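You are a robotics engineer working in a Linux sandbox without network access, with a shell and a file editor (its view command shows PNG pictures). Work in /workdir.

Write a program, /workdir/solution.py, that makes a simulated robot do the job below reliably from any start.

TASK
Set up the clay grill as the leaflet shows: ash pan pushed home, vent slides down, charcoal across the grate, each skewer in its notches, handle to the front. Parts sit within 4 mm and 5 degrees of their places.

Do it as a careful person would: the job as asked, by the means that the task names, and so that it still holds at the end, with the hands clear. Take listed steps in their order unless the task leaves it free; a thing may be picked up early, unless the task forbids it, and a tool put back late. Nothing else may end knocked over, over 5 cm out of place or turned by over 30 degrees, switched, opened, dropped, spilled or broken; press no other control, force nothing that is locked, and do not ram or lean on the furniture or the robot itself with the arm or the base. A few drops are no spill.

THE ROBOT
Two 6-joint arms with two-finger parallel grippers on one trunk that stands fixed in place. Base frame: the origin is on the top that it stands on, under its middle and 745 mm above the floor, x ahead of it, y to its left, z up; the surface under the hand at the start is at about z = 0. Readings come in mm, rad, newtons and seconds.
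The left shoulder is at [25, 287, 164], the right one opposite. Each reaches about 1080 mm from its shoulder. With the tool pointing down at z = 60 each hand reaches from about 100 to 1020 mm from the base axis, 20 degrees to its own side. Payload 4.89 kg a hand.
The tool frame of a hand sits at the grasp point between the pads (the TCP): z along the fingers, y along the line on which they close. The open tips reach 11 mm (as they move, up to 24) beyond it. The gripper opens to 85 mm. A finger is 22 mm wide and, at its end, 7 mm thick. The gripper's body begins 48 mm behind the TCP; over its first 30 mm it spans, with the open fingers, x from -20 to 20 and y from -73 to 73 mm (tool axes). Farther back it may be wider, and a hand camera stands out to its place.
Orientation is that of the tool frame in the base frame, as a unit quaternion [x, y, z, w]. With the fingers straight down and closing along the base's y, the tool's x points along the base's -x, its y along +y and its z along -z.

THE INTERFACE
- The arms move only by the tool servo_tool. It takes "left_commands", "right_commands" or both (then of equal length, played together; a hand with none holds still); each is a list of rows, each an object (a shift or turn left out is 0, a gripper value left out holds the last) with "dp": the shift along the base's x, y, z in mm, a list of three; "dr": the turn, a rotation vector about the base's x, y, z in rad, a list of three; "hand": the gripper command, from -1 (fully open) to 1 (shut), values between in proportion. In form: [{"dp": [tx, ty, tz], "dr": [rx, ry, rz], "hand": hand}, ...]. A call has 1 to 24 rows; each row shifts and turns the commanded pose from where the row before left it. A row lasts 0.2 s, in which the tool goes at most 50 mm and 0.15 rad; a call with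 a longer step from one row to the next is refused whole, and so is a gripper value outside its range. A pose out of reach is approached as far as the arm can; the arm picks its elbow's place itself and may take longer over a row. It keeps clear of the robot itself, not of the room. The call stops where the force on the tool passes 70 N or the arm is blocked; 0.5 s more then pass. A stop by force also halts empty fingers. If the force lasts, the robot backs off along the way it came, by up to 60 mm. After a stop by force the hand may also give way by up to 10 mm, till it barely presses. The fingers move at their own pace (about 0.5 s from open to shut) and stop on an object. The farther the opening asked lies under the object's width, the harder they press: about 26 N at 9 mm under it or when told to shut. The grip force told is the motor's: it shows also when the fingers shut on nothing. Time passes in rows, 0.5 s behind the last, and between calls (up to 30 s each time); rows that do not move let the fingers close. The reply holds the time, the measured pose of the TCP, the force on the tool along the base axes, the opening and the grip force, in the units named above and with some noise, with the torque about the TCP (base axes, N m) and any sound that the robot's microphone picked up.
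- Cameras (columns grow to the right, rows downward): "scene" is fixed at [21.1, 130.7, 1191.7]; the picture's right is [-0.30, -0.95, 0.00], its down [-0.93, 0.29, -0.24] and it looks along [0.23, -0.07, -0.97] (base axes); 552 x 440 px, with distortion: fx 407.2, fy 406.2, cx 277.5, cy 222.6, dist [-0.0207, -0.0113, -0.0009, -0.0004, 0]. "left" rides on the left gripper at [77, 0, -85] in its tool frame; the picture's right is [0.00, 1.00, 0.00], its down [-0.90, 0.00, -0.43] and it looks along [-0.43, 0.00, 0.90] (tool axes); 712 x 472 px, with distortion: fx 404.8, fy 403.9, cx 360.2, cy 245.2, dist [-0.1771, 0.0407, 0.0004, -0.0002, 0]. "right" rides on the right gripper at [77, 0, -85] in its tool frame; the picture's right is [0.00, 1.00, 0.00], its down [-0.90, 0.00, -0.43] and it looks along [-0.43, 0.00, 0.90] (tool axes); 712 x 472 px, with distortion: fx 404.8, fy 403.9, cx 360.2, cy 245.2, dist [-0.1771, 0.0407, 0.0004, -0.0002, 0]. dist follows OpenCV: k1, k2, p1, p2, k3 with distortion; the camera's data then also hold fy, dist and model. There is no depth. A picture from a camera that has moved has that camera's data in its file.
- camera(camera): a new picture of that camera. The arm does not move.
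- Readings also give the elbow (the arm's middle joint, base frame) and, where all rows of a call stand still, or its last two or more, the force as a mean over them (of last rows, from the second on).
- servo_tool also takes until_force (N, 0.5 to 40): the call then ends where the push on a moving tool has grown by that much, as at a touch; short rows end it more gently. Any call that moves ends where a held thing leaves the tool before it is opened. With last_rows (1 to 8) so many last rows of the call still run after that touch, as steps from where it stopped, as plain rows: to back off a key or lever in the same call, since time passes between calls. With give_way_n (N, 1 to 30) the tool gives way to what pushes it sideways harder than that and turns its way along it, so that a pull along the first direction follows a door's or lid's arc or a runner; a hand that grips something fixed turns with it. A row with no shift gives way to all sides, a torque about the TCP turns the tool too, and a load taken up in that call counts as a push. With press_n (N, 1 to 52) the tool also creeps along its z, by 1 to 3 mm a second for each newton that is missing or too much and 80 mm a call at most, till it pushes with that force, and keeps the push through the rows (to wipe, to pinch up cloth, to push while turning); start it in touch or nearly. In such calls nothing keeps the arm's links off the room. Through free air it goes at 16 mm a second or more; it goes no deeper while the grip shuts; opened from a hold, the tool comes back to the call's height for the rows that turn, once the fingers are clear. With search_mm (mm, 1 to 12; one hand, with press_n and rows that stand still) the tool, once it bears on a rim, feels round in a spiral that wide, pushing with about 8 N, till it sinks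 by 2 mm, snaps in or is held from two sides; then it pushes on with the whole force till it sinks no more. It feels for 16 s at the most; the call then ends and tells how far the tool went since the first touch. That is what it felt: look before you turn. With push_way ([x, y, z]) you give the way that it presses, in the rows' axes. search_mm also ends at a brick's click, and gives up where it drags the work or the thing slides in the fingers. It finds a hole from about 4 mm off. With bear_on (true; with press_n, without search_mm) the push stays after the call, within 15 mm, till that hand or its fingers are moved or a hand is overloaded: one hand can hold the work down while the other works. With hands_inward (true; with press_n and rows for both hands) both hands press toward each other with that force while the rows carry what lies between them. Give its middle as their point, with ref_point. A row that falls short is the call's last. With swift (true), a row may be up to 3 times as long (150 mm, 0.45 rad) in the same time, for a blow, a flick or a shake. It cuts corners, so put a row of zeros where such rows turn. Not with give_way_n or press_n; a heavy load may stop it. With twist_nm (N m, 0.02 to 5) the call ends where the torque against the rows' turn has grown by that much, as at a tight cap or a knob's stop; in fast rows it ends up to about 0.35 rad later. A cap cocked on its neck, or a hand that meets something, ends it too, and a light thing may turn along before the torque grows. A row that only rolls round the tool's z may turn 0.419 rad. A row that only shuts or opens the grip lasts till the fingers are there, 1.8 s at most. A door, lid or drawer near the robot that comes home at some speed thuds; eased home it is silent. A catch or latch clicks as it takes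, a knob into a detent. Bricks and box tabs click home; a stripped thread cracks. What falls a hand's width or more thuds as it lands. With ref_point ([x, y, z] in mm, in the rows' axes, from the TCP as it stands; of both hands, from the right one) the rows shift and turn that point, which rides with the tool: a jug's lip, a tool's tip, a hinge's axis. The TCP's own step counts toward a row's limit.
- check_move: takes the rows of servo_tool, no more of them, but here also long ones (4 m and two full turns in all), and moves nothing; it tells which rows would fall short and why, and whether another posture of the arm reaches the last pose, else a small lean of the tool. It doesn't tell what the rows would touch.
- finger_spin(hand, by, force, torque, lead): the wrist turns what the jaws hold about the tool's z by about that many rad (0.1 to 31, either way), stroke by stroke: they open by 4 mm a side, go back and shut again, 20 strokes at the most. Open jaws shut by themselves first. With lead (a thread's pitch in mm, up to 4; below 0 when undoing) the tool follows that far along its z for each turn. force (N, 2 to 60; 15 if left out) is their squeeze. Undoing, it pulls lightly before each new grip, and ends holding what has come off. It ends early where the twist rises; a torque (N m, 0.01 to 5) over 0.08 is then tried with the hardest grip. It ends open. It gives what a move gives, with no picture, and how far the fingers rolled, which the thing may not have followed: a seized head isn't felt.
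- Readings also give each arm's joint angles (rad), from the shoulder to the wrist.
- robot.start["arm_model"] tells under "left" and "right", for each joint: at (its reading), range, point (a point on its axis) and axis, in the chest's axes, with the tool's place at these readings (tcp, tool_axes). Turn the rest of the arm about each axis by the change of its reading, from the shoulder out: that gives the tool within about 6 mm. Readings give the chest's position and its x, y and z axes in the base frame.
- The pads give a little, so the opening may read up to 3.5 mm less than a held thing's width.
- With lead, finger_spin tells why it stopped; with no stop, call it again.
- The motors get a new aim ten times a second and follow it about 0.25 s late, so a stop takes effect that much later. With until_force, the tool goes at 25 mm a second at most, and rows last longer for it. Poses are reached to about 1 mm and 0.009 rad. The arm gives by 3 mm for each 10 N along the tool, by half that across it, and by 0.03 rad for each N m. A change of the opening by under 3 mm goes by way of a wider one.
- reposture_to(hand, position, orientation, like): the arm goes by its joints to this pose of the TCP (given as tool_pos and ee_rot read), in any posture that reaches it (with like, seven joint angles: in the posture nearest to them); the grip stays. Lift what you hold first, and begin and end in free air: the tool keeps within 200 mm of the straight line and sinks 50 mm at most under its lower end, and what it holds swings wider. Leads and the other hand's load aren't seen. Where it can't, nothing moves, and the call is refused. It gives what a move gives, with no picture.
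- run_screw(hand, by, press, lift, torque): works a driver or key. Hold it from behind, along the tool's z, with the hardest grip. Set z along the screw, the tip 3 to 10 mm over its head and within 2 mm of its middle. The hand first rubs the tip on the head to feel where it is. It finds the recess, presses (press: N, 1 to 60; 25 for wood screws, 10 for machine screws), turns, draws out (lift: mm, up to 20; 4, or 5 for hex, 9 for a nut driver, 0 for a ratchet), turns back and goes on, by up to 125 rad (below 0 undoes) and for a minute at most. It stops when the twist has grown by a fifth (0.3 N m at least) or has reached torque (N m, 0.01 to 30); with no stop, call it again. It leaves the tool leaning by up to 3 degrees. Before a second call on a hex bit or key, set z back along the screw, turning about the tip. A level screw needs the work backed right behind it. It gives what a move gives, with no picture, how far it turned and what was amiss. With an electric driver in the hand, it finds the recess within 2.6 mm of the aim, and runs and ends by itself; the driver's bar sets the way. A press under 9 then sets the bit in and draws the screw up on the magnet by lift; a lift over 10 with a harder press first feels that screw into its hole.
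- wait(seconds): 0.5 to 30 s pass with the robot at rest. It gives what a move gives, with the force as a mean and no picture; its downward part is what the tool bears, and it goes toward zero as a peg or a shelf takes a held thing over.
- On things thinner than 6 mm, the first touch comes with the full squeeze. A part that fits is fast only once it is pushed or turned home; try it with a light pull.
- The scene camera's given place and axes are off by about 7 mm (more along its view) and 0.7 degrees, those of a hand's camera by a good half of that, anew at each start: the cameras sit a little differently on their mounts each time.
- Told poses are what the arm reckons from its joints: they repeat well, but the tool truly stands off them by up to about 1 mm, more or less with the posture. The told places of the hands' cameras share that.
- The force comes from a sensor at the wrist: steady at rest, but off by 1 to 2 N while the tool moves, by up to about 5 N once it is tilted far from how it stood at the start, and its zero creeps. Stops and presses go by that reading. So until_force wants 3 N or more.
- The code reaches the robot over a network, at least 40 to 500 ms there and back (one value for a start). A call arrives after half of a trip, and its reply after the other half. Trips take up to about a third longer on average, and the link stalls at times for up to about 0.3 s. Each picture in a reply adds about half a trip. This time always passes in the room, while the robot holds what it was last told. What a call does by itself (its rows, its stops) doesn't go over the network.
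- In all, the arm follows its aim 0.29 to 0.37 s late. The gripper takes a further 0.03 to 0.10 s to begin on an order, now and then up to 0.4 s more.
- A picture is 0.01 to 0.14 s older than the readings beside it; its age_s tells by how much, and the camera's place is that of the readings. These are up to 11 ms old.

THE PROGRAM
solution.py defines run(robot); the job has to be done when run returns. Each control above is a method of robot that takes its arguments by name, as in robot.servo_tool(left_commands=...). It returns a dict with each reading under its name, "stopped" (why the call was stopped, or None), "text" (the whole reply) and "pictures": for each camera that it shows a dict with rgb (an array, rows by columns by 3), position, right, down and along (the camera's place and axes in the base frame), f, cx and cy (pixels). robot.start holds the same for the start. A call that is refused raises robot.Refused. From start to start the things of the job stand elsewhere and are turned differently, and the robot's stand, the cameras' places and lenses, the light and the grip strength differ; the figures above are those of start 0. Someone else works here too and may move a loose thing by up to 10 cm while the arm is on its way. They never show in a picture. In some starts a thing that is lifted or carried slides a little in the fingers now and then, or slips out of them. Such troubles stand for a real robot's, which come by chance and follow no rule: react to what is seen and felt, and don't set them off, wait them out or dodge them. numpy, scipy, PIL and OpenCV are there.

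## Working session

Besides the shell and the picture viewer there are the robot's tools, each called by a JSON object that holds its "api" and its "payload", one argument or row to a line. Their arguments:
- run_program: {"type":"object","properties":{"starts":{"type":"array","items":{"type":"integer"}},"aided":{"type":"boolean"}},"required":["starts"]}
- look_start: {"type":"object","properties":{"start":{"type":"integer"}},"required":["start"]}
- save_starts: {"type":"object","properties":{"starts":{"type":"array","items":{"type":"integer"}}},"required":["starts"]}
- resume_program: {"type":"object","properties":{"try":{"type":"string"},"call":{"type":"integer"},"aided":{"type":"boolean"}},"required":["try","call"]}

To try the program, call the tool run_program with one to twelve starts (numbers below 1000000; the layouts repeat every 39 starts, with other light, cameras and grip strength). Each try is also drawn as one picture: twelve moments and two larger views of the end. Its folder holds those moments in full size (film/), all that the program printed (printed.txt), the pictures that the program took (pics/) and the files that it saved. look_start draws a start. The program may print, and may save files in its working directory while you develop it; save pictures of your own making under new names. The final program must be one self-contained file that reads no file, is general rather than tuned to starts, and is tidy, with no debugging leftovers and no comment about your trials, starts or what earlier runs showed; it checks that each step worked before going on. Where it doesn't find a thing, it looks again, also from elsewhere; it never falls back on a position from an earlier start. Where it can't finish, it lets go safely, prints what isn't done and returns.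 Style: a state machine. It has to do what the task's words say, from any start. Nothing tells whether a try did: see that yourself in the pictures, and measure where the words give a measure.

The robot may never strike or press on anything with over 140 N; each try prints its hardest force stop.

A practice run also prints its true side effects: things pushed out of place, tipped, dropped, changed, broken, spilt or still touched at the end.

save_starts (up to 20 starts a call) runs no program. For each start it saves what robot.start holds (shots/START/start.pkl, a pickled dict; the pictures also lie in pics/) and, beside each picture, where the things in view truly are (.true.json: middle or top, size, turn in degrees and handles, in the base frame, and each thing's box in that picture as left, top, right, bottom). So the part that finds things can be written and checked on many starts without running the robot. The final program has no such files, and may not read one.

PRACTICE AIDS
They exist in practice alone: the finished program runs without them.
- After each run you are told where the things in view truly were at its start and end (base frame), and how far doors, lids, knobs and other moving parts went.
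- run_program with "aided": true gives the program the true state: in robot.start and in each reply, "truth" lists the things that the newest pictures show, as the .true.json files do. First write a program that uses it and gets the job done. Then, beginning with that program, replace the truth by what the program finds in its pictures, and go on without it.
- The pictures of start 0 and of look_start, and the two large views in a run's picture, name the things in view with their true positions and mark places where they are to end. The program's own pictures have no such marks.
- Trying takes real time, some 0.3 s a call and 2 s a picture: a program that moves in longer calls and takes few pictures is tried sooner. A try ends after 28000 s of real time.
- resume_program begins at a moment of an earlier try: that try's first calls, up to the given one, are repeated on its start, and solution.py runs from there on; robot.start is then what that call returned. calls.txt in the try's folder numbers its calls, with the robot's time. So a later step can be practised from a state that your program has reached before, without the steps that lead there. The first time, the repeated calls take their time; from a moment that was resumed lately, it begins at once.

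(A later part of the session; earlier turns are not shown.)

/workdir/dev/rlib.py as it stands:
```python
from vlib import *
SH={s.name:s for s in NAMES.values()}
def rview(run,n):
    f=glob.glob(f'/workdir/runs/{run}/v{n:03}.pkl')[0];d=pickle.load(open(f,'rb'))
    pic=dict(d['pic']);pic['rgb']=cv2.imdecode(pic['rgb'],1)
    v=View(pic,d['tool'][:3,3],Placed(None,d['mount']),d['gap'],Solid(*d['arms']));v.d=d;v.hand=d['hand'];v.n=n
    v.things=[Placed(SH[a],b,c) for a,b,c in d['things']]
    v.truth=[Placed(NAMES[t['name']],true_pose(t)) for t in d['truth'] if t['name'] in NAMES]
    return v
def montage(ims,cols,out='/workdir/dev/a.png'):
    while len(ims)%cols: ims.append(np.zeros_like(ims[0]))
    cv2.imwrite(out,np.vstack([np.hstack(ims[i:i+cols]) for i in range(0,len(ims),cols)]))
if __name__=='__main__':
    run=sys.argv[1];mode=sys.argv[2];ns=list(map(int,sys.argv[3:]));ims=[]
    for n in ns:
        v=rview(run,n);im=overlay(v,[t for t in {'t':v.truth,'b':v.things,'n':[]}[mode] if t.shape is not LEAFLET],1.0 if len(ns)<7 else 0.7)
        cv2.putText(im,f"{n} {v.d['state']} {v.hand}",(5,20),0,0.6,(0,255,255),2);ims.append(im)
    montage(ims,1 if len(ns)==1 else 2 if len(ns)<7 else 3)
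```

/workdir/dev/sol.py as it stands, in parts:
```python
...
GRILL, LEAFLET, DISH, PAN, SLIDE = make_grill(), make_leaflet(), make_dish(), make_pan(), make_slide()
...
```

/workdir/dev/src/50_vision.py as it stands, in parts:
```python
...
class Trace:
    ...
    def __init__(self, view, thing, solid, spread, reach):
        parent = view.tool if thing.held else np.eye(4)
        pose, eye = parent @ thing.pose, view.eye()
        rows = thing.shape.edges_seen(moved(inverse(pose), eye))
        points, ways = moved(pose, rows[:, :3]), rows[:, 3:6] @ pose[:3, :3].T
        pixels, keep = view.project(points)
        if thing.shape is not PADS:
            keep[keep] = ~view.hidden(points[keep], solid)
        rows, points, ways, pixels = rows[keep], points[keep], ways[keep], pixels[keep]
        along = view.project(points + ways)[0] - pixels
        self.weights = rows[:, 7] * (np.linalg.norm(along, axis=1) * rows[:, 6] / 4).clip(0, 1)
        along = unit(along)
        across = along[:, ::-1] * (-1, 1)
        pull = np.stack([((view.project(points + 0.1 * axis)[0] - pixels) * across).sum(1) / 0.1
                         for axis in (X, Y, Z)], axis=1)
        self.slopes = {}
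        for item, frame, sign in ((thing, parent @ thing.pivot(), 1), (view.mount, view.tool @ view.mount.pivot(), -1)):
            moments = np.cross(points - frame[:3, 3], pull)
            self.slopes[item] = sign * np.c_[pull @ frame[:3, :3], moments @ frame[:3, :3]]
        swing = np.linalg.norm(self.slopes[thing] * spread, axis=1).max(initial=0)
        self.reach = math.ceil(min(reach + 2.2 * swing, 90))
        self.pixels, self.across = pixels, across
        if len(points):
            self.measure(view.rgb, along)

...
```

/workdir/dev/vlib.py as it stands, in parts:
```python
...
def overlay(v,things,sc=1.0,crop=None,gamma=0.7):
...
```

{"api": "run_program", "payload": {
  "starts": [2,3,6,8,19,21,35,37],
  "aided": true
}}

```text
start 2: the program ran to its end; ended at 477 s after 213 calls; force stops 0; side effects: none; picture: runs/017_start2/film.png
truly, at the start (base frame, mm): clay grill middle [466.0, 23.0, 58.0], turned -97.0 degrees; ash pan middle [278.0, 35.0, 15.0], turned -93.0 degrees; fire grate middle [253.0, 283.0, 11.0], turned -118.0 degrees; charcoal log middle [241.0, -413.0, 18.0], turned -29.0 degrees; charcoal log middle [230.0, -139.0, 18.0], turned -177.0 degrees; vent slide middle [343.0, -201.0, 22.0], turned -104.0 degrees; vent slide middle [447.0, -148.0, 22.0], turned 88.0 degrees; rim frame middle [437.0, 353.0, 13.0], turned -89.0 degrees; notched bar middle [561.0, 311.0, 8.0], turned -91.0 degrees; notched bar middle [645.0, -186.0, 8.0], turned -175.0 degrees; dumpling skewer middle [461.0, -336.0, 18.0], turned -102.0 degrees; leek skewer middle [463.0, -444.0, 12.0], turned 129.0 degrees; meatball skewer middle [472.0, -286.0, 18.0], turned -102.0 degrees; square dish middle [462.0, -337.0, 6.0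], turned -102.0 degrees; leaflet middle [694.0, 302.0, 133.0], turned -89.0 degrees
truly, at the end (base frame, mm): clay grill middle [466.0, 23.0, 58.0], turned -97.0 degrees; ash pan middle [441.0, 25.0, 41.0], turned -97.0 degrees; fire grate middle [466.0, 25.0, 69.0], turned -97.0 degrees; charcoal log middle [241.0, -413.0, 18.0], turned -29.0 degrees; charcoal log middle [474.0, 89.0, 82.0], turned -97.0 degrees; charcoal log middle [458.0, -41.0, 82.0], turned -97.0 degrees; vent slide middle [484.0, 163.0, 52.0], turned 83.0 degrees; vent slide middle [449.0, -117.0, 52.0], turned -97.0 degrees; rim frame middle [437.0, 353.0, 13.0], turned -89.0 degrees; notched bar middle [561.0, 311.0, 8.0], turned -91.0 degrees; notched bar middle [645.0, -186.0, 8.0], turned -175.0 degrees; dumpling skewer middle [461.0, -336.0, 18.0], turned -102.0 degrees; leek skewer middle [463.0, -444.0, 12.0], turned 129.0 degrees; meatball skewer middle [472.0, -286.0, 18.0], turned -102.0 degrees
Setback: the vent slide is not where it was seen
Setback: the vent slide is not where it was seen
There is no way to bring the middle log to its place.
Not done: middle log, rim frame, back bar, front bar, dumpling skewer, leek skewer, meatba
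calls 213 pics 50 time 476.5 cpu 35.910391388

start 3: the program ran to its end; ended at 171 s after 72 calls; force stops 0; side effects: none; picture: runs/017_start3/film.png
truly, at the start (base frame, mm): clay grill middle [445.0, -158.0, 58.0], turned -87.0 degrees; ash pan middle [236.0, -131.0, 15.0], turned 17.0 degrees; fire grate middle [179.0, 98.0, 11.0], turned -111.0 degrees; charcoal log middle [264.0, -442.0, 18.0], turned 14.0 degrees; charcoal log middle [217.0, -331.0, 18.0], turned -41.0 degrees; vent slide middle [315.0, -283.0, 22.0], turned -85.0 degrees; vent slide middle [485.0, -360.0, 22.0], turned 108.0 degrees; rim frame middle [368.0, 167.0, 13.0], turned -87.0 degrees; notched bar middle [522.0, 151.0, 8.0], turned -88.0 degrees; notched bar middle [670.0, -415.0, 8.0], turned -128.0 degrees; dumpling skewer middle [428.0, -547.0, 18.0], turned -72.0 degrees; leek skewer middle [444.0, -596.0, 16.0], turned -72.0 degrees; meatball skewer middle [412.0, -497.0, 18.0], turned -72.0 degrees; square dish middle [429.0, -546.0, 6.0], turned -72.0 degrees; leaflet middle [691.0, 53.0, 133.0], turned -88.0 degrees
truly, at the end (base frame, mm): clay grill middle [445.0, -158.0, 58.0], turned -87.0 degrees; ash pan middle [420.0, -159.0, 41.0], turned -87.0 degrees; fire grate middle [179.0, 98.0, 11.0], turned -111.0 degrees; charcoal log middle [264.0, -442.0, 18.0], turned 14.0 degrees; charcoal log middle [217.0, -331.0, 18.0], turned -41.0 degrees; charcoal log middle [179.0, -551.0, 18.0], turned -178.0 degrees; vent slide middle [315.0, -283.0, 22.0], turned -85.0 degrees; vent slide middle [485.0, -360.0, 22.0], turned 108.0 degrees; rim frame middle [368.0, 167.0, 13.0], turned -87.0 degrees; notched bar middle [522.0, 151.0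, 8.0], turned -88.0 degrees; notched bar middle [670.0, -415.0, 8.0], turned -128.0 degrees; dumpling skewer middle [428.0, -547.0, 18.0], turned -72.0 degrees; leek skewer middle [444.0, -596.0, 16.0], turned -72.0 degrees; meatball skewer middle [412.0, -497.0, 18.0], turned -72.0 degrees; pine panel middle [406.0, 550.0, 78.0], turned -90.0 degrees; maple panel middle [355.0, 550.0, 78.0], turned -90.0 degrees
Setback: the ash pan lies 11 mm and 1 degrees off its place
There is no way to bring the ash pan to its place.
Not done: ash pan, right vent slide, left vent slide, grate, left log, right log, middle l
calls 72 pics 19 time 170.8 cpu 24.109744911

start 6: the program ran to its end; ended at 439 s after 180 calls; force stops 0; side effects: none; picture: runs/017_start6/film.png
truly, at the start (base frame, mm): clay grill middle [410.0, -70.0, 58.0], turned -90.0 degrees; ash pan middle [220.0, -19.0, 15.0], turned 84.0 degrees; fire grate middle [155.0, 223.0, 11.0], turned -112.0 degrees; charcoal log middle [187.0, -215.0, 18.0], turned -18.0 degrees; vent slide middle [331.0, -265.0, 22.0], turned -54.0 degrees; vent slide middle [434.0, -266.0, 22.0], turned 87.0 degrees; rim frame middle [353.0, 231.0, 13.0], turned -91.0 degrees; notched bar middle [480.0, 285.0, 8.0], turned -99.0 degrees; notched bar middle [557.0, -200.0, 8.0], turned 104.0 degrees; dumpling skewer middle [439.0, -440.0, 18.0], turned -101.0 degrees; leek skewer middle [429.0, -491.0, 16.0], turned -101.0 degrees; meatball skewer middle [449.0, -389.0, 18.0], turned -101.0 degrees; square dish middle [440.0, -440.0, 6.0], turned -101.0 degrees; leaflet middle [638.0, 200.0, 133.0], turned -91.0 degrees
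truly, at the end (base frame, mm): clay grill middle [410.0, -70.0, 58.0], turned -90.0 degrees; ash pan middle [220.0, -19.0, 15.0], turned 84.0 degrees; fire grate middle [155.0, 223.0, 11.0], turned -112.0 degrees; charcoal log middle [187.0, -215.0, 18.0], turned -18.0 degrees; charcoal log middle [233.0, -450.0, 18.0], turned 53.0 degrees; vent slide middle [331.0, -265.0, 22.0], turned -54.0 degrees; vent slide middle [434.0, -266.0, 22.0], turned 87.0 degrees; rim frame middle [353.0, 231.0, 13.0], turned -91.0 degrees; notched bar middle [480.0, 285.0, 8.0], turned -99.0 degrees; notched bar middle [557.0, -200.0, 8.0], turned 104.0 degrees; dumpling skewer middle [439.0, -440.0, 18.0], turned -101.0 degrees; leek skewer middle [429.0, -491.0, 16.0], turned -101.0 degrees; meatball skewer middle [449.0, -389.0, 18.0], turned -101.0 degrees; pine panel middle [400.0, 650.0, 78.0], turned -90.0 degrees; pine panel middle [356.0, 650.0, 78.0], turned -90.0 degrees; maple panel middle [437.0, 650.0, 78.0], turned -90.0 degrees
Setback: the ash pan is not where it was seen
Setback: the ash pan is not where it was seen
Setback: the ash pan is not where it was seen
Setback: the ash pan is not where it was seen
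Setback: the ash pan is not where it was seen
Setback: the ash pan is not where it was seen
Setback: the ash pan is not where it was seen
Setback: the ash pan is not where it was seen
Setback: the ash pan is not where it was seen
Setback: the ash pan is not where it was seen
Not done: ash pan, right vent slide, left vent slide, grate, left log, right log, middle l
calls 180 pics 44 time 439.0 cpu 31.96916422

start 8: the program ran to its end; ended at 779 s after 423 calls; force stops 0; side effects: none; picture: runs/017_start8/film.png
truly, at the start (base frame, mm): clay grill middle [457.0, 32.0, 58.0], turned -91.0 degrees; ash pan middle [265.0, 53.0, 15.0], turned -101.0 degrees; fire grate middle [213.0, 296.0, 11.0], turned -110.0 degrees; charcoal log middle [235.0, -151.0, 18.0], turned 58.0 degrees; charcoal log middle [201.0, -307.0, 18.0], turned -84.0 degrees; vent slide middle [337.0, -123.0, 22.0], turned -51.0 degrees; vent slide middle [417.0, -144.0, 22.0], turned -179.0 degrees; rim frame middle [442.0, 351.0, 13.0], turned -101.0 degrees; notched bar middle [563.0, 326.0, 8.0], turned -88.0 degrees; notched bar middle [645.0, -237.0, 8.0], turned 100.0 degrees; dumpling skewer middle [425.0, -305.0, 18.0], turned -91.0 degrees; leek skewer middle [424.0, -357.0, 16.0], turned -91.0 degrees; meatball skewer middle [426.0, -253.0, 18.0], turned -91.0 degrees; square dish middle [426.0, -305.0, 6.0], turned -91.0 degrees; leaflet middle [692.0, 311.0, 133.0], turned -92.0 degrees
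truly, at the end (base frame, mm): clay grill middle [457.0, 32.0, 58.0], turned -91.0 degrees; ash pan middle [431.0, 33.0, 41.0], turned -91.0 degrees; fire grate middle [455.0, 32.0, 69.0], turned -91.0 degrees; charcoal log middle [459.0, 97.0, 82.0], turned 89.0 degrees; charcoal log middle [458.0, 32.0, 82.0], turned -92.0 degrees; charcoal log middle [456.0, -34.0, 82.0], turned 89.0 degrees; vent slide middle [461.0, 173.0, 52.0], turned 89.0 degrees; vent slide middle [453.0, -108.0, 52.0], turned -91.0 degrees; rim frame middle [457.0, 33.0, 116.0], turned -92.0 degrees; notched bar middle [512.0, 32.0, 127.0], turned -92.0 degrees; notched bar middle [402.0, 36.0, 127.0], turned 88.0 degrees; dumpling skewer middle [441.0, 100.0, 130.0], turned -92.0 degrees; leek skewer middle [441.0, 35.0, 130.0], turned -92.0 degrees; meatball skewer middle [439.0, -31.0, 130.0], turned -92.0 degrees
Setback: the front bar lies 5 mm and 1 degrees off its place
The grill is set up.
calls 423 pics 91 time 779.4 cpu 55.178346801

start 19: the program ran to its end; ended at 143 s after 63 calls; force stops 0; side effects: none; picture: runs/017_start19/film.png
truly, at the start (base frame, mm): clay grill middle [479.0, 33.0, 58.0], turned 71.0 degrees; ash pan middle [261.0, 6.0, 15.0], turned -93.0 degrees; fire grate middle [209.0, 259.0, 11.0], turned -118.0 degrees; charcoal log middle [222.0, -183.0, 18.0], turned -61.0 degrees; charcoal log middle [65.0, -232.0, 18.0], turned -38.0 degrees; vent slide middle [383.0, -155.0, 22.0], turned -89.0 degrees; vent slide middle [514.0, -160.0, 22.0], turned 108.0 degrees; rim frame middle [422.0, 343.0, 13.0], turned -95.0 degrees; notched bar middle [565.0, 369.0, 8.0], turned -97.0 degrees; notched bar middle [664.0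, -206.0, 8.0], turned -110.0 degrees; dumpling skewer middle [425.0, -315.0, 18.0], turned -90.0 degrees; leek skewer middle [529.0, -468.0, 11.0], turned 85.0 degrees; meatball skewer middle [425.0, -263.0, 18.0], turned -90.0 degrees; leaflet middle [699.0, 280.0, 133.0], turned -90.0 degrees; square dish middle [427.0, -315.0, 6.0], turned -90.0 degrees
truly, at the end (base frame, mm): clay grill middle [478.0, 33.0, 58.0], turned 71.0 degrees; ash pan middle [503.0, 24.0, 41.0], turned 71.0 degrees; fire grate middle [209.0, 259.0, 11.0], turned -118.0 degrees; charcoal log middle [222.0, -183.0, 18.0], turned -61.0 degrees; charcoal log middle [243.0, -424.0, 18.0], turned -21.0 degrees; vent slide middle [383.0, -155.0, 22.0], turned -89.0 degrees; vent slide middle [514.0, -160.0, 22.0], turned 108.0 degrees; rim frame middle [422.0, 343.0, 13.0], turned -95.0 degrees; notched bar middle [565.0, 369.0, 8.0], turned -97.0 degrees; notched bar middle [664.0, -206.0, 8.0], turned -110.0 degrees; dumpling skewer middle [425.0, -315.0, 18.0], turned -90.0 degrees; leek skewer middle [529.0, -468.0, 11.0], turned 85.0 degrees; meatball skewer middle [425.0, -263.0, 18.0], turned -90.0 degrees; leaflet middle [696.0, 282.0, 133.0], turned -90.0 degrees; square dish middle [427.0, -315.0, 6.0], turned -90.0 degrees
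Setback: the ash pan lies 12 mm and 0 degrees off its place
There is no way to bring the ash pan to its place.
Not done: ash pan, right vent slide, left vent slide, grate, left log, right log, middle l
calls 63 pics 19 time 142.8 cpu 22.934820164

start 21: the program ran to its end; ended at 760 s after 377 calls; force stops 0; side effects: none; picture: runs/017_start21/film.png
truly, at the start (base frame, mm): clay grill middle [487.0, 45.0, 58.0], turned -96.0 degrees; ash pan middle [294.0, 30.0, 15.0], turned -101.0 degrees; fire grate middle [241.0, 253.0, 11.0], turned -109.0 degrees; charcoal log middle [223.0, -347.0, 18.0], turned 74.0 degrees; vent slide middle [374.0, -144.0, 22.0], turned -77.0 degrees; vent slide middle [488.0, -195.0, 22.0], turned 85.0 degrees; rim frame middle [438.0, 340.0, 13.0], turned -91.0 degrees; notched bar middle [551.0, 359.0, 8.0], turned -82.0 degrees; notched bar middle [650.0, -302.0, 8.0], turned 105.0 degrees; dumpling skewer middle [464.0, -358.0, 18.0], turned -88.0 degrees; leek skewer middle [466.0, -410.0, 16.0], turned -88.0 degrees; meatball skewer middle [461.0, -306.0, 18.0], turned -88.0 degrees; leaflet middle [688.0, 255.0, 133.0], turned -90.0 degrees; square dish middle [465.0, -358.0, 6.0], turned -88.0 degrees
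truly, at the end (base frame, mm): clay grill middle [487.0, 45.0, 58.0], turned -96.0 degrees; ash pan middle [462.0, 49.0, 41.0], turned -96.0 degrees; fire grate middle [488.0, 46.0, 69.0], turned -96.0 degrees; charcoal log middle [493.0, 112.0, 82.0], turned -95.0 degrees; charcoal log middle [482.0, -20.0, 82.0], turned -95.0 degrees; charcoal log middle [487.0, 45.0, 82.0], turned 84.0 degrees; vent slide middle [473.0, -95.0, 52.0], turned -96.0 degrees; rim frame middle [487.0, 45.0, 116.0], turned -96.0 degrees; notched bar middle [542.0, 39.0, 127.0], turned -96.0 degrees; notched bar middle [432.0, 50.0, 127.0], turned 84.0 degrees; dumpling skewer middle [478.0, 112.0, 130.0], turned -96.0 degrees; leek skewer middle [472.0, 46.0, 130.0], turned -96.0 degrees; meatball skewer middle [464.0, -19.0, 130.0], turned -96.0 degrees
The grill is set up.
calls 377 pics 81 time 759.8 cpu 47.634133121

start 35: the program ran to its end; ended at 477 s after 236 calls; force stops 0; side effects: none; picture: runs/017_start35/film.png
truly, at the start (base frame, mm): clay grill middle [450.0, 14.0, 58.0], turned -92.0 degrees; ash pan middle [252.0, 64.0, 15.0], turned -82.0 degrees; fire grate middle [184.0, 288.0, 11.0], turned -96.0 degrees; charcoal log middle [157.0, -147.0, 18.0], turned 98.0 degrees; charcoal log middle [284.0, -104.0, 18.0], turned -97.0 degrees; charcoal log middle [265.0, -438.0, 18.0], turned -34.0 degrees; vent slide middle [275.0, -181.0, 22.0], turned -58.0 degrees; vent slide middle [436.0, -167.0, 22.0], turned 115.0 degrees; rim frame middle [445.0, 300.0, 13.0], turned -94.0 degrees; notched bar middle [557.0, 330.0, 8.0], turned -90.0 degrees; notched bar middle [564.0, -114.0, 8.0], turned -91.0 degrees; dumpling skewer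 middle [439.0, -304.0, 18.0], turned -90.0 degrees; leek skewer middle [394.0, -451.0, 11.0], turned 2.0 degrees; meatball skewer middle [438.0, -252.0, 18.0], turned -90.0 degrees; square dish middle [440.0, -304.0, 6.0], turned -90.0 degrees; leaflet middle [675.0, 253.0, 133.0], turned -90.0 degrees
truly, at the end (base frame, mm): clay grill middle [450.0, 14.0, 58.0], turned -92.0 degrees; ash pan middle [425.0, 14.0, 41.0], turned -92.0 degrees; fire grate middle [451.0, 16.0, 69.0], turned -92.0 degrees; charcoal log middle [448.0, -50.0, 82.0], turned 88.0 degrees; charcoal log middle [453.0, 81.0, 82.0], turned -92.0 degrees; charcoal log middle [265.0, -438.0, 18.0], turned -34.0 degrees; vent slide middle [445.0, -127.0, 52.0], turned -92.0 degrees; vent slide middle [456.0, 155.0, 52.0], turned 88.0 degrees; rim frame middle [445.0, 300.0, 13.0], turned -94.0 degrees; notched bar middle [557.0, 330.0, 8.0], turned -90.0 degrees; notched bar middle [564.0, -114.0, 8.0], turned -91.0 degrees; dumpling skewer middle [439.0, -304.0, 18.0], turned -90.0 degrees; leek skewer middle [394.0, -451.0, 11.0], turned 2.0 degrees; meatball skewer middle [438.0, -252.0, 18.0], turned -90.0 degrees
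Setback: the fingers read 0.0 mm on the vent slide
There is no way to bring the middle log to its place.
Not done: middle log, rim frame, back bar, front bar, dumpling skewer, leek skewer, meatba
calls 236 pics 51 time 477.2 cpu 37.835482366

start 37: the program ran to its end; ended at 1082 s after 511 calls; force stops 0; side effects: none; picture: runs/017_start37/film.png
truly, at the start (base frame, mm): clay grill middle [450.0, 19.0, 58.0], turned -88.0 degrees; ash pan middle [239.0, 123.0, 15.0], turned 170.0 degrees; fire grate middle [209.0, 335.0, 11.0], turned 94.0 degrees; charcoal log middle [296.0, -43.0, 18.0], turned 146.0 degrees; charcoal log middle [131.0, -126.0, 18.0], turned 173.0 degrees; vent slide middle [280.0, -172.0, 22.0], turned -71.0 degrees; vent slide middle [473.0, -165.0, 22.0], turned 104.0 degrees; rim frame middle [449.0, 323.0, 13.0], turned -91.0 degrees; notched bar middle [552.0, 325.0, 8.0], turned -93.0 degrees; notched bar middle [647.0, -134.0, 8.0], turned 98.0 degrees; dumpling skewer middle [386.0, -315.0, 18.0], turned -102.0 degrees; leek skewer middle [373.0, -422.0, 12.0], turned 109.0 degrees; meatball skewer middle [397.0, -264.0, 18.0], turned -102.0 degrees; square dish middle [387.0, -315.0, 6.0], turned -102.0 degrees; leaflet middle [687.0, 303.0, 133.0], turned -92.0 degrees
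truly, at the end (base frame, mm): clay grill middle [450.0, 20.0, 58.0], turned -88.0 degrees; ash pan middle [424.0, 19.0, 41.0], turned -88.0 degrees; fire grate middle [450.0, 19.0, 69.0], turned -87.0 degrees; charcoal log middle [448.0, 85.0, 82.0], turned 92.0 degrees; charcoal log middle [449.0, 20.0, 82.0], turned -88.0 degrees; charcoal log middle [452.0, -46.0, 82.0], turned 93.0 degrees; vent slide middle [445.0, 160.0, 52.0], turned 92.0 degrees; vent slide middle [456.0, -121.0, 52.0], turned -88.0 degrees; rim frame middle [449.0, 19.0, 116.0], turned -88.0 degrees; notched bar middle [394.0, 16.0, 127.0], turned -88.0 degrees; notched bar middle [503.0, 21.0, 127.0], turned 92.0 degrees; dumpling skewer middle [432.0, 85.0, 130.0], turned -88.0 degrees; leek skewer middle [373.0, -422.0, 12.0], turned 109.0 degrees; meatball skewer middle [397.0, -264.0, 18.0], turned -102.0 degrees
Setback: the vent slide is not where it was seen
Setback: the vent slide is not where it was seen
Setback: the vent slide is not where it was seen
Setback: the vent slide is not where it was seen
Setback: the vent slide is not where it was seen
Setback: the vent slide is not where it was seen
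Setback: the log is not where it was seen
Setback: the front bar lies 5 mm and 1 degrees off its place
Setback: the left hand stopped on its way: stopped in row 8 (left hand): the held thing left the to
Setback: the dumpling skewer lies 4 mm and 0 degrees off its place
Not done: dumpling skewer, leek skewer, meatball skewer
calls 511 pics 108 time 1081.4 cpu 67.396178124
```

```bash
cd /workdir/runs
grep -h MOVED 017_*/log.txt | cut -c1-120; for s in 3 19; do grep -B4 -A1 Setback 017_start$s/log.txt | cut -c1-200; done; echo; head -8 017_start6/log.txt | cut -c1-330; for s in 2 37; do echo; grep -m2 -B3 -A2 Setback 017_start$s/log.txt | cut -c1-200; done
```

```text
   MOVED verify leaflet [696.0, 282.0, 133.0] -90.0 tilt 0
   MOVED find_parts vent slide [498.0, -141.0, 22.0] 107.0 tilt 0
   MOVED approach vent slide [640.0, -143.0, 22.0] 90.0 tilt 0
   MOVED approach charcoal log [562.0, -214.0, 18.0] 30.0 tilt 0
   MOVED approach charcoal log [161.0, -314.0, 18.0] 89.0 tilt 0
      stop: stopped in row 9 (left hand): touch [-1.1  0.4  0.1] at [-0.5  1.1  1.2] [-0.   0.  -0.1] []
    seated off [-0.5  1.1  1.2] [-0.   0.  -0.1] force [-1.1  0.4  0.1] tries 0
    fit v[18, 19] grill s=0.87 last=[0.78, 213.0] d=[0.9 0.1 0. ] r=[ 0.  0. -0.] vs truth [0.9 0.  5.6] yaw -0.3 tilt 0.0/0
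    fit v[18, 19] ash pan s=0.95 last=[0.89, 66.57] d=[10.7  0.3  1.7] r=[-0.2  0.8 -0.2] vs truth [12.3  0.2  1.7] yaw -0.5 tilt 0.8/0
Setback: the ash pan lies 11 mm and 1 degrees off its place
   found [] cpu 0.0
    seated off [-1.  -0.1  0.6] [ 0.1  0.  -0. ] force [ 1.5  0.6 -0.5] tries 0
   MOVED verify leaflet [696.0, 282.0, 133.0] -90.0 tilt 0
    fit v[18, 19] grill s=0.87 last=[0.82, 291.0] d=[-0.2  0.4  0. ] r=[0. 0. 0.] vs truth [0.9 0.2 4.8] yaw 0.3 tilt 0.0/0
    fit v[18, 19] ash pan s=0.95 last=[0.88, 59.08] d=[-11.4   2.6   0.7] r=[-0.2 -0.2 -0.1] vs truth [-12.3   4.    0.7] yaw 0.2 tilt 0.2/0
Setback: the ash pan lies 12 mm and 0 degrees off its place
   found [] cpu 0.0

   found [('rim fr', 353, 231, 89), ('ash pa', 220, -20, 84), ('grate', 154, 223, 68), ('log', 232, -451, 53), ('log', 187, -215, 162), ('log', 168, -333, 69), ('notche', 557, -201, 104), ('notche', 480, 285, 81), ('dish', 440, -442, 79), ('dumpli', 455, -445, -101), ('leek s', 445, -496, -101), ('meatba', 465, -394, -101), ('ve
[35 t=71] PLAN ash pan at [219.8 -19.8   0. ] -> ash pan right lean 15 x [-0.  -1.  -0.3] open 29.6 cost 9.0 cpu 0.5
    fit v[16] ash pan s=0.95 last=[0.95, 339.14] d=[ 0.8 -0.1 -0.1] r=[0. 0. 0.] vs truth [ 0.4 -0.9 -0.1] yaw 0.2 tilt 0.0/0
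    fit v[16, 17] ash pan s=0.95 last=[0.0, 0.0] d=[-0.  0. -0.] r=[0. 0. 0.] vs truth [ 0.4 -0.9 -0.1] yaw 0.2 tilt 0.0/0
Setback: the ash pan is not where it was seen
   found [('ash pa', 220, -20, 84)] cpu 0.7
[51 t=122] PLAN ash pan at [220.5 -19.9   0. ] -> ash pan left lean 15 x [-0.  -1.  -0.3] open 29.6 cost 9.0 cpu 0.5
    fit v[19] ash pan s=0.90 last=[0.9, 355.92] d=[-0.8  0.8  0.7] r=[0. 0. 0.] vs truth [-0.5 -0.1  0.7] yaw 0.2 tilt 0.0/0

[57 t=136] PLAN vent slide at [ 447.5 -147.1    0. ] -> right vent slide right lean 0 x [ 1. -0. -0.] open 28 cost 10.8 cpu 0.5
    fit v[20] vent slide s=0.94 last=[0.94, 106.66] d=[-0.3 -1.1 -0.1] r=[0.  0.  0.4] vs truth [ 0.2 -0.2 -0.1] yaw 0.0 tilt 0.0/0
    fit v[20, 21] vent slide s=0.94 last=[0.0, 0.0] d=[-0.  -0.1 -0.1] r=[0. 0. 0.] vs truth [ 0.2 -0.2 -0.2] yaw 0.0 tilt 0.0/0
Setback: the vent slide is not where it was seen
   found [('vent s', 448, -148, 88)] cpu 0.5
[71 t=168] PLAN vent slide at [ 448.  -147.8    0. ] -> right vent slide left lean 0 x [ 1. -0. -0.] open 28 cost 10.9 cpu 0.4
    fit v[23] vent slide s=0.95 last=[0.95, 101.48] d=[-1.6 -0.5  0.4] r=[0.  0.  0.2] vs truth [-0.6 -0.3  0.4] yaw 0.0 tilt 0.0/0
    fit v[23, 24] vent slide s=0.95 last=[0.0, 0.0] d=[0.  0.  0.1] r=[ 0.  0. -0.] vs truth [-0.5 -0.2  0.5] yaw 0.0 tilt 0.0/0
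Setback: the vent slide is not where it was seen
   found [('vent s', 446, -148, 88)] cpu 0.5
[85 t=198] PLAN vent slide at [ 446.4 -147.6    0. ] -> right vent slide left lean 0 x [-1.  0. -0.] open 28 cost 11.6 cpu 0.4

[88 t=221] PLAN vent slide at [ 472.7 -164.4    0. ] -> right vent slide left lean 10 x [ 1.  -0.  -0.2] open 28 cost 8.1 cpu 0.6
    fit v[23] vent slide s=0.96 last=[0.96, 80.54] d=[-0.2 -1.1  0.1] r=[ 0.   0.  -0.1] vs truth [-0.5 -0.6  0.1] yaw 0.2 tilt 0.0/0
    fit v[23, 24] vent slide s=0.96 last=[0.0, 0.0] d=[-0.   0.   0.1] r=[0. 0. 0.] vs truth [192.5   6.5   0.2] yaw 175.2 tilt 0.0/0
Setback: the vent slide is not where it was seen
   found [('vent s', 472, -166, 104)] cpu 0.5
[101 t=250] PLAN vent slide at [ 472.3 -166.1    0. ] -> right vent slide right lean 10 x [ 1.  -0.  -0.2] open 28 cost 8.6 cpu 0.5
    fit v[26] vent slide s=0.96 last=[0.96, 79.91] d=[0.5 0.9 0.2] r=[0.  0.  0.2] vs truth [-0.2 -0.2  0.2] yaw 0.1 tilt 0.0/0
    fit v[26, 27] vent slide s=0.96 last=[0.0, 0.0] d=[-0.  0.  0.] r=[ 0.  0. -0.] vs truth [-0.2 -0.1  0.2] yaw 0.1 tilt 0.0/0
Setback: the vent slide is not where it was seen
   found [('vent s', 473, -165, 104)] cpu 0.5
[115 t=281] PLAN vent slide at [ 472.7 -164.9    0. ] -> right vent slide left lean 10 x [ 1.  -0.  -0.2] open 28 cost 9.7 cpu 0.5
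```

```bash
cd /workdir/dev; sed -i 's/self.pixels, self.across = pixels, across/self.pixels, self.across = pixels, across/' src/50_vision.py; OMP_NUM_THREADS=1 python3 - <<'E'
from rlib import *
ims=[]
for run,n in(('017_start3',18),('017_start3',19),('017_start6',16),('017_start6',17),('017_start2',21),('017_start37',24)):
    v=rview(run,n);im=overlay(v,[t for t in v.things if t.shape is not LEAFLET],0.9);cv2.putText(im,f"{run} {n}",(5,20),0,0.6,(0,255,255),2);ims.append(im)
montage(ims,2)
E
```

```text
(no output)
```

View /workdir/dev/a.png

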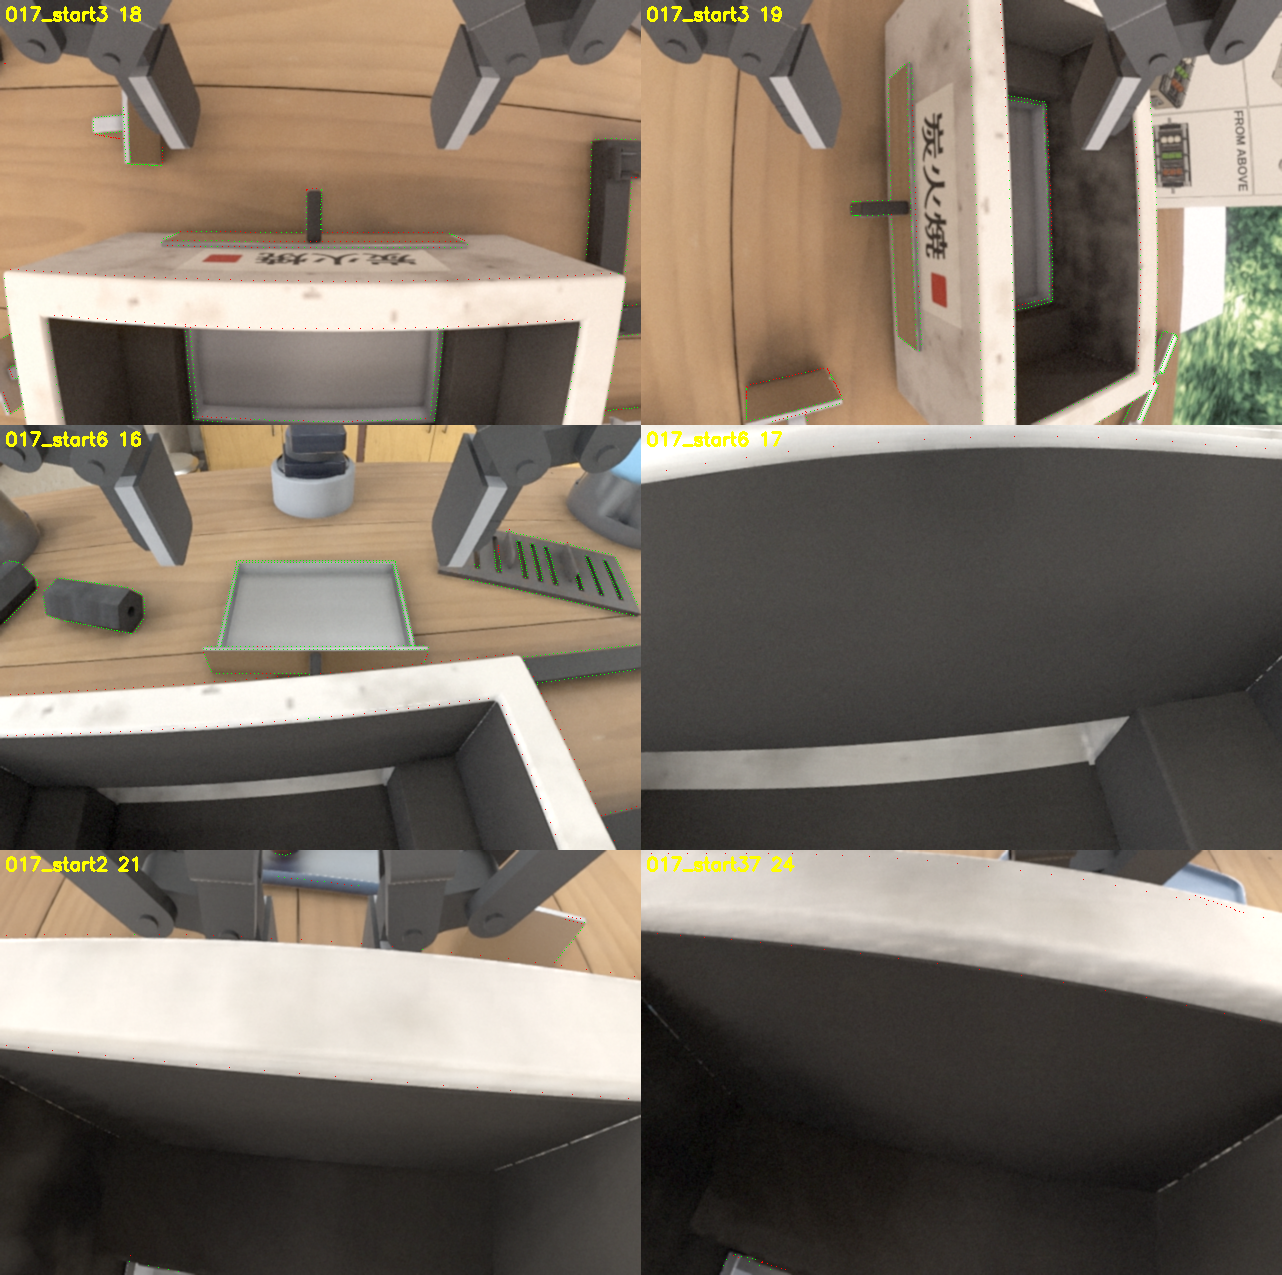

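```bash
cd /workdir/runs; for s in 8 37; do grep -B9 -A3 "Setback: the front" 017_start$s/log.txt | cut -c1-190; echo; done; grep -B7 "Setback: the dump" 017_start37/log.txt | cut -c1-190;  grep -B4 "Setback: the left hand" 017_start37/log.txt | cut -c1-230; grep -B4 -A3 "Setback: the fing" 017_start35/log.txt | cut -c1-190; grep -B4 -A2 "Setback: the log" 017_start37/log.txt | cut -c1-190; grep -h "not seated" 017*/log.txt | sort | uniq -c
```

```text
    fit v[63] rim frame s=0.96 last=[0.96, 95.0] d=[-0.6  1.   0. ] r=[ 0. -0.  0.] vs truth [ 0.5 -0.3 -1.6] yaw 0.6 tilt 0.9/0
      stop: stopped in row 6 (right hand): touch [-0.8 -0.7  0.9] at [0.2 0.4 6.3] [ 0.2  0.1 -0.1] []
    not seated, try 2
    fit v[64] notched bar held s=0.91 last=[0.91, 116.82] d=[-0.5 -0.  -0.7] r=[ 0.1 -1.9 -0. ] vs truth [ 0.7 -2.2  3.8] yaw 0.6 tilt 1.9/2
    fit v[64] rim frame s=0.95 last=[0.95, 95.0] d=[ 0.5 -0.1  0. ] r=[-0.   0.  -0.1] vs truth [ 1.  -0.4 -1.6] yaw 0.5 tilt 0.9/0
      stop: stopped in row 9 (right hand): touch [-0.1 -0.4  0.5] at [1.1 0.1 3.4] [0.1 0.1 0.2] []
    seated off [1.1 0.1 3.4] [0.1 0.1 0.2] force [-0.1 -0.4  0.5] tries 2
    fit v[65, 66] rim frame s=0.91 last=[0.88, 240.54] d=[-0.3  1.9  0. ] r=[-0. -0.  0.] vs truth [ 0.8  1.5 -1.6] yaw 0.5 tilt 0.9/0
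    fit v[65, 66] notched bar s=0.95 last=[0.93, 280.44] d=[ 0.5 -1.7  4.5] r=[-1.3  0.2  0. ] vs truth [ 0.1 -0.5  4.5] yaw 0.6 tilt 1.3/0
Setback: the front bar lies 5 mm and 1 degrees off its place
   found [] cpu 0.0
[301 t=574] PLAN notched bar at [403.1  34.3 123.5] -> front bar left lean 0 x [-1.  0. -0.] open 30 cost 6.1 cpu 1.6
    fit v[67] notched bar s=0.96 last=[0.96, 280.57] d=[-0.5 -1.3  0.1] r=[-0.   0.  -0.1] vs truth [-0.4 -1.9  4.5] yaw 0.5 tilt 1.3/0

    gap 12.0
    fit v[91] notched bar held s=0.97 last=[0.97, 127.56] d=[ 0.9 -0.7  1.8] r=[ 2.3  3.3 -0.2] vs truth [-0.6  0.2  2.2] yaw 0.4 tilt 3.6/2
    fit v[91] rim frame s=0.96 last=[0.96, 114.0] d=[-0.3 -0.7  0. ] r=[-0.  -0.  -0.2] vs truth [-0.8 -1.7 -0.6] yaw 0.2 tilt 0.2/0
    fit v[92] notched bar held s=0.97 last=[0.97, 128.57] d=[-0.2 -0.1  0.2] r=[ 0.2 -0.1 -0. ] vs truth [-0.5  0.5  2.2] yaw -0.1 tilt 0.3/3
    fit v[92] rim frame s=0.94 last=[0.94, 120.0] d=[-0.1  0.1  0. ] r=[-0. -0. -0.] vs truth [-0.9 -1.7 -0.6] yaw 0.2 tilt 0.2/0
      stop: stopped in row 7 (left hand): touch [0.4 0.4 0.1] at [-0.6  0.2  4.5] [ 0.2 -0.3  0. ] []
    seated off [-0.6  0.2  4.5] [ 0.2 -0.3  0. ] force [0.4 0.4 0.1] tries 0
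    fit v[93, 94] rim frame s=0.97 last=[0.97, 339.51] d=[ 0.4 -0.   0. ] r=[0.  0.  0.2] vs truth [-0.4 -1.7 -0.6] yaw 0.4 tilt 0.2/0
    fit v[93, 94] notched bar s=0.96 last=[0.95, 285.99] d=[-0.2  1.1  4.5] r=[ 0.9  0.8 -0.2] vs truth [-0.4  0.9  4.5] yaw 0.2 tilt 1.1/0
Setback: the front bar lies 5 mm and 1 degrees off its place
   found [] cpu 0.0
[428 t=915] PLAN notched bar at [393.5  16.1 123.5] -> front bar right lean 0 x [ 1. -0. -0.] open 30 cost 5.8 cpu 2.4
    fit v[95] notched bar s=0.98 last=[0.98, 299.07] d=[0.2 1.3 0.5] r=[ 0.  0. -0.] vs truth [-0.2  2.2  5. ] yaw 0.2 tilt 1.1/0

    gap 3.1
    fit v[106] dumpling skewer held s=0.89 last=[0.89, 56.0] d=[-0.6 -0.4  2.3] r=[ 0.3 -0.9  0. ] vs truth [-0.7  0.   1.1] yaw 0.2 tilt 0.8/17
    fit v[106] rim frame s=0.97 last=[0.97, 148.0] d=[-0.8  0.6  0. ] r=[ 0.  -0.  -0.2] vs truth [-0.9 -0.2 -0.6] yaw 0.3 tilt 0.2/0
      stop: stopped in row 9 (left hand): touch [ 0.7 -1.   2. ] at [-0.1  0.6  1.9] [-0.1  0.2  0.2] []
    seated off [-0.1  0.6  1.9] [-0.1  0.2  0.2] force [ 0.7 -1.   2. ] tries 0
    fit v[107, 108] rim frame s=0.91 last=[0.93, 263.0] d=[ 0.1 -0.4  0. ] r=[-0.   0.   0.1] vs truth [-0.7 -0.6 -0.6] yaw 0.4 tilt 0.2/0
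    fit v[107, 108] dumpling skewer s=0.84 last=[0.84, 108.0] d=[0.6 0.  3.6] r=[-0.2  0.3 -0. ] vs truth [-0.7 -0.1  3.7] yaw 0.2 tilt 0.4/23
Setback: the dumpling skewer lies 4 mm and 0 degrees off its place
    fit v[101] dumpling skewer s=0.96 last=[0.96, 99.17] d=[-1.  -0.   0.6] r=[ 0.   0.  -0.1] vs truth [-1.5  0.1  2.7] yaw -0.3 tilt 0.0/0
    fit v[101, 102] dumpling skewer s=0.95 last=[0.92, 88.0] d=[-0.2  0.2  0.2] r=[ 0.  0. -0.] vs truth [-1.8  0.2  2.9] yaw -0.3 tilt 0.0/0
    gap 3.6
      stop: stopped in row 8 (left hand): the held thing left the tool; the commanded pose is now the measured one [ 1.6 -0.7  0. ] at [401.8 -62.8   8.6] [ -0.2   0.3 -15. ] []
Setback: the left hand stopped on its way: stopped in row 8 (left hand): the held thing left the tool; the commanded pose is now the measured one
    VERIFY ash pan [1.  0.3 0.5] [ 0.  -0.   0.1]
[66 t=153] PLAN vent slide at [ 436.5 -167.5    0. ] -> right vent slide left lean 0 x [-1.  0. -0.] open 28 cost 10.8 cpu 0.4
    fit v[21] vent slide s=0.90 last=[0.9, 104.16] d=[-0.4  0.9 -0. ] r=[0. 0. 0.] vs truth [ 0.1  0.3 -0. ] yaw 0.2 tilt 0.0/0
    fit v[21, 22] vent slide s=0.92 last=[0.91, 111.23] d=[-0.3 -0.1  0. ] r=[0.  0.  0.1] vs truth [-0.2  0.2 -0. ] yaw 0.3 tilt 0.0/0
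Setback: the fingers read 0.0 mm on the vent slide
   MOVED find_parts vent slide [498.0, -141.0, 22.0] 107.0 tilt 0
   found [('vent s', 499, -141, 107)] cpu 0.5
[82 t=176] PLAN vent slide at [ 499.1 -140.6    0. ] -> [ 640.  -141.9] left lean 15 x [-1.   0.  -0.3] open 28 cost 13.5 cpu 1.4
[295 t=663] PLAN log at [ 113.4 -262.3   17.8] -> [ 280.  -172.5] right lean 30 x [ 0.  1. -0.] open 45.6 cost 16.9 cpu 1.1
    fit v[66] log s=0.98 last=[0.98, 139.38] d=[ 0.7 -0.5 -0.3] r=[0. 0. 0.] vs truth [ 0.  -0.8 -0.5] yaw -0.0 tilt 0.0/0
   MOVED approach charcoal log [161.0, -314.0, 18.0] 89.0 tilt 0
    fit v[66, 67] log s=0.64 last=[0.29, 138.87] d=[-0.  -0.   0.1] r=[ 0.   0.  -0.1] vs truth [-47.   51.2  -0.4] yaw -1.1 tilt 0.0/0
Setback: the log is not where it was seen
   found [('log', 161, -314, 89)] cpu 0.1
[306 t=681] PLAN log at [ 160.9 -313.8   17.8] -> middle log left lean 20 x [-0.  -0.9 -0.3] open 63 cost 12.6 cpu 0.3
      4     not seated, try 1
      3     not seated, try 2
      1     not seated, try 3
```

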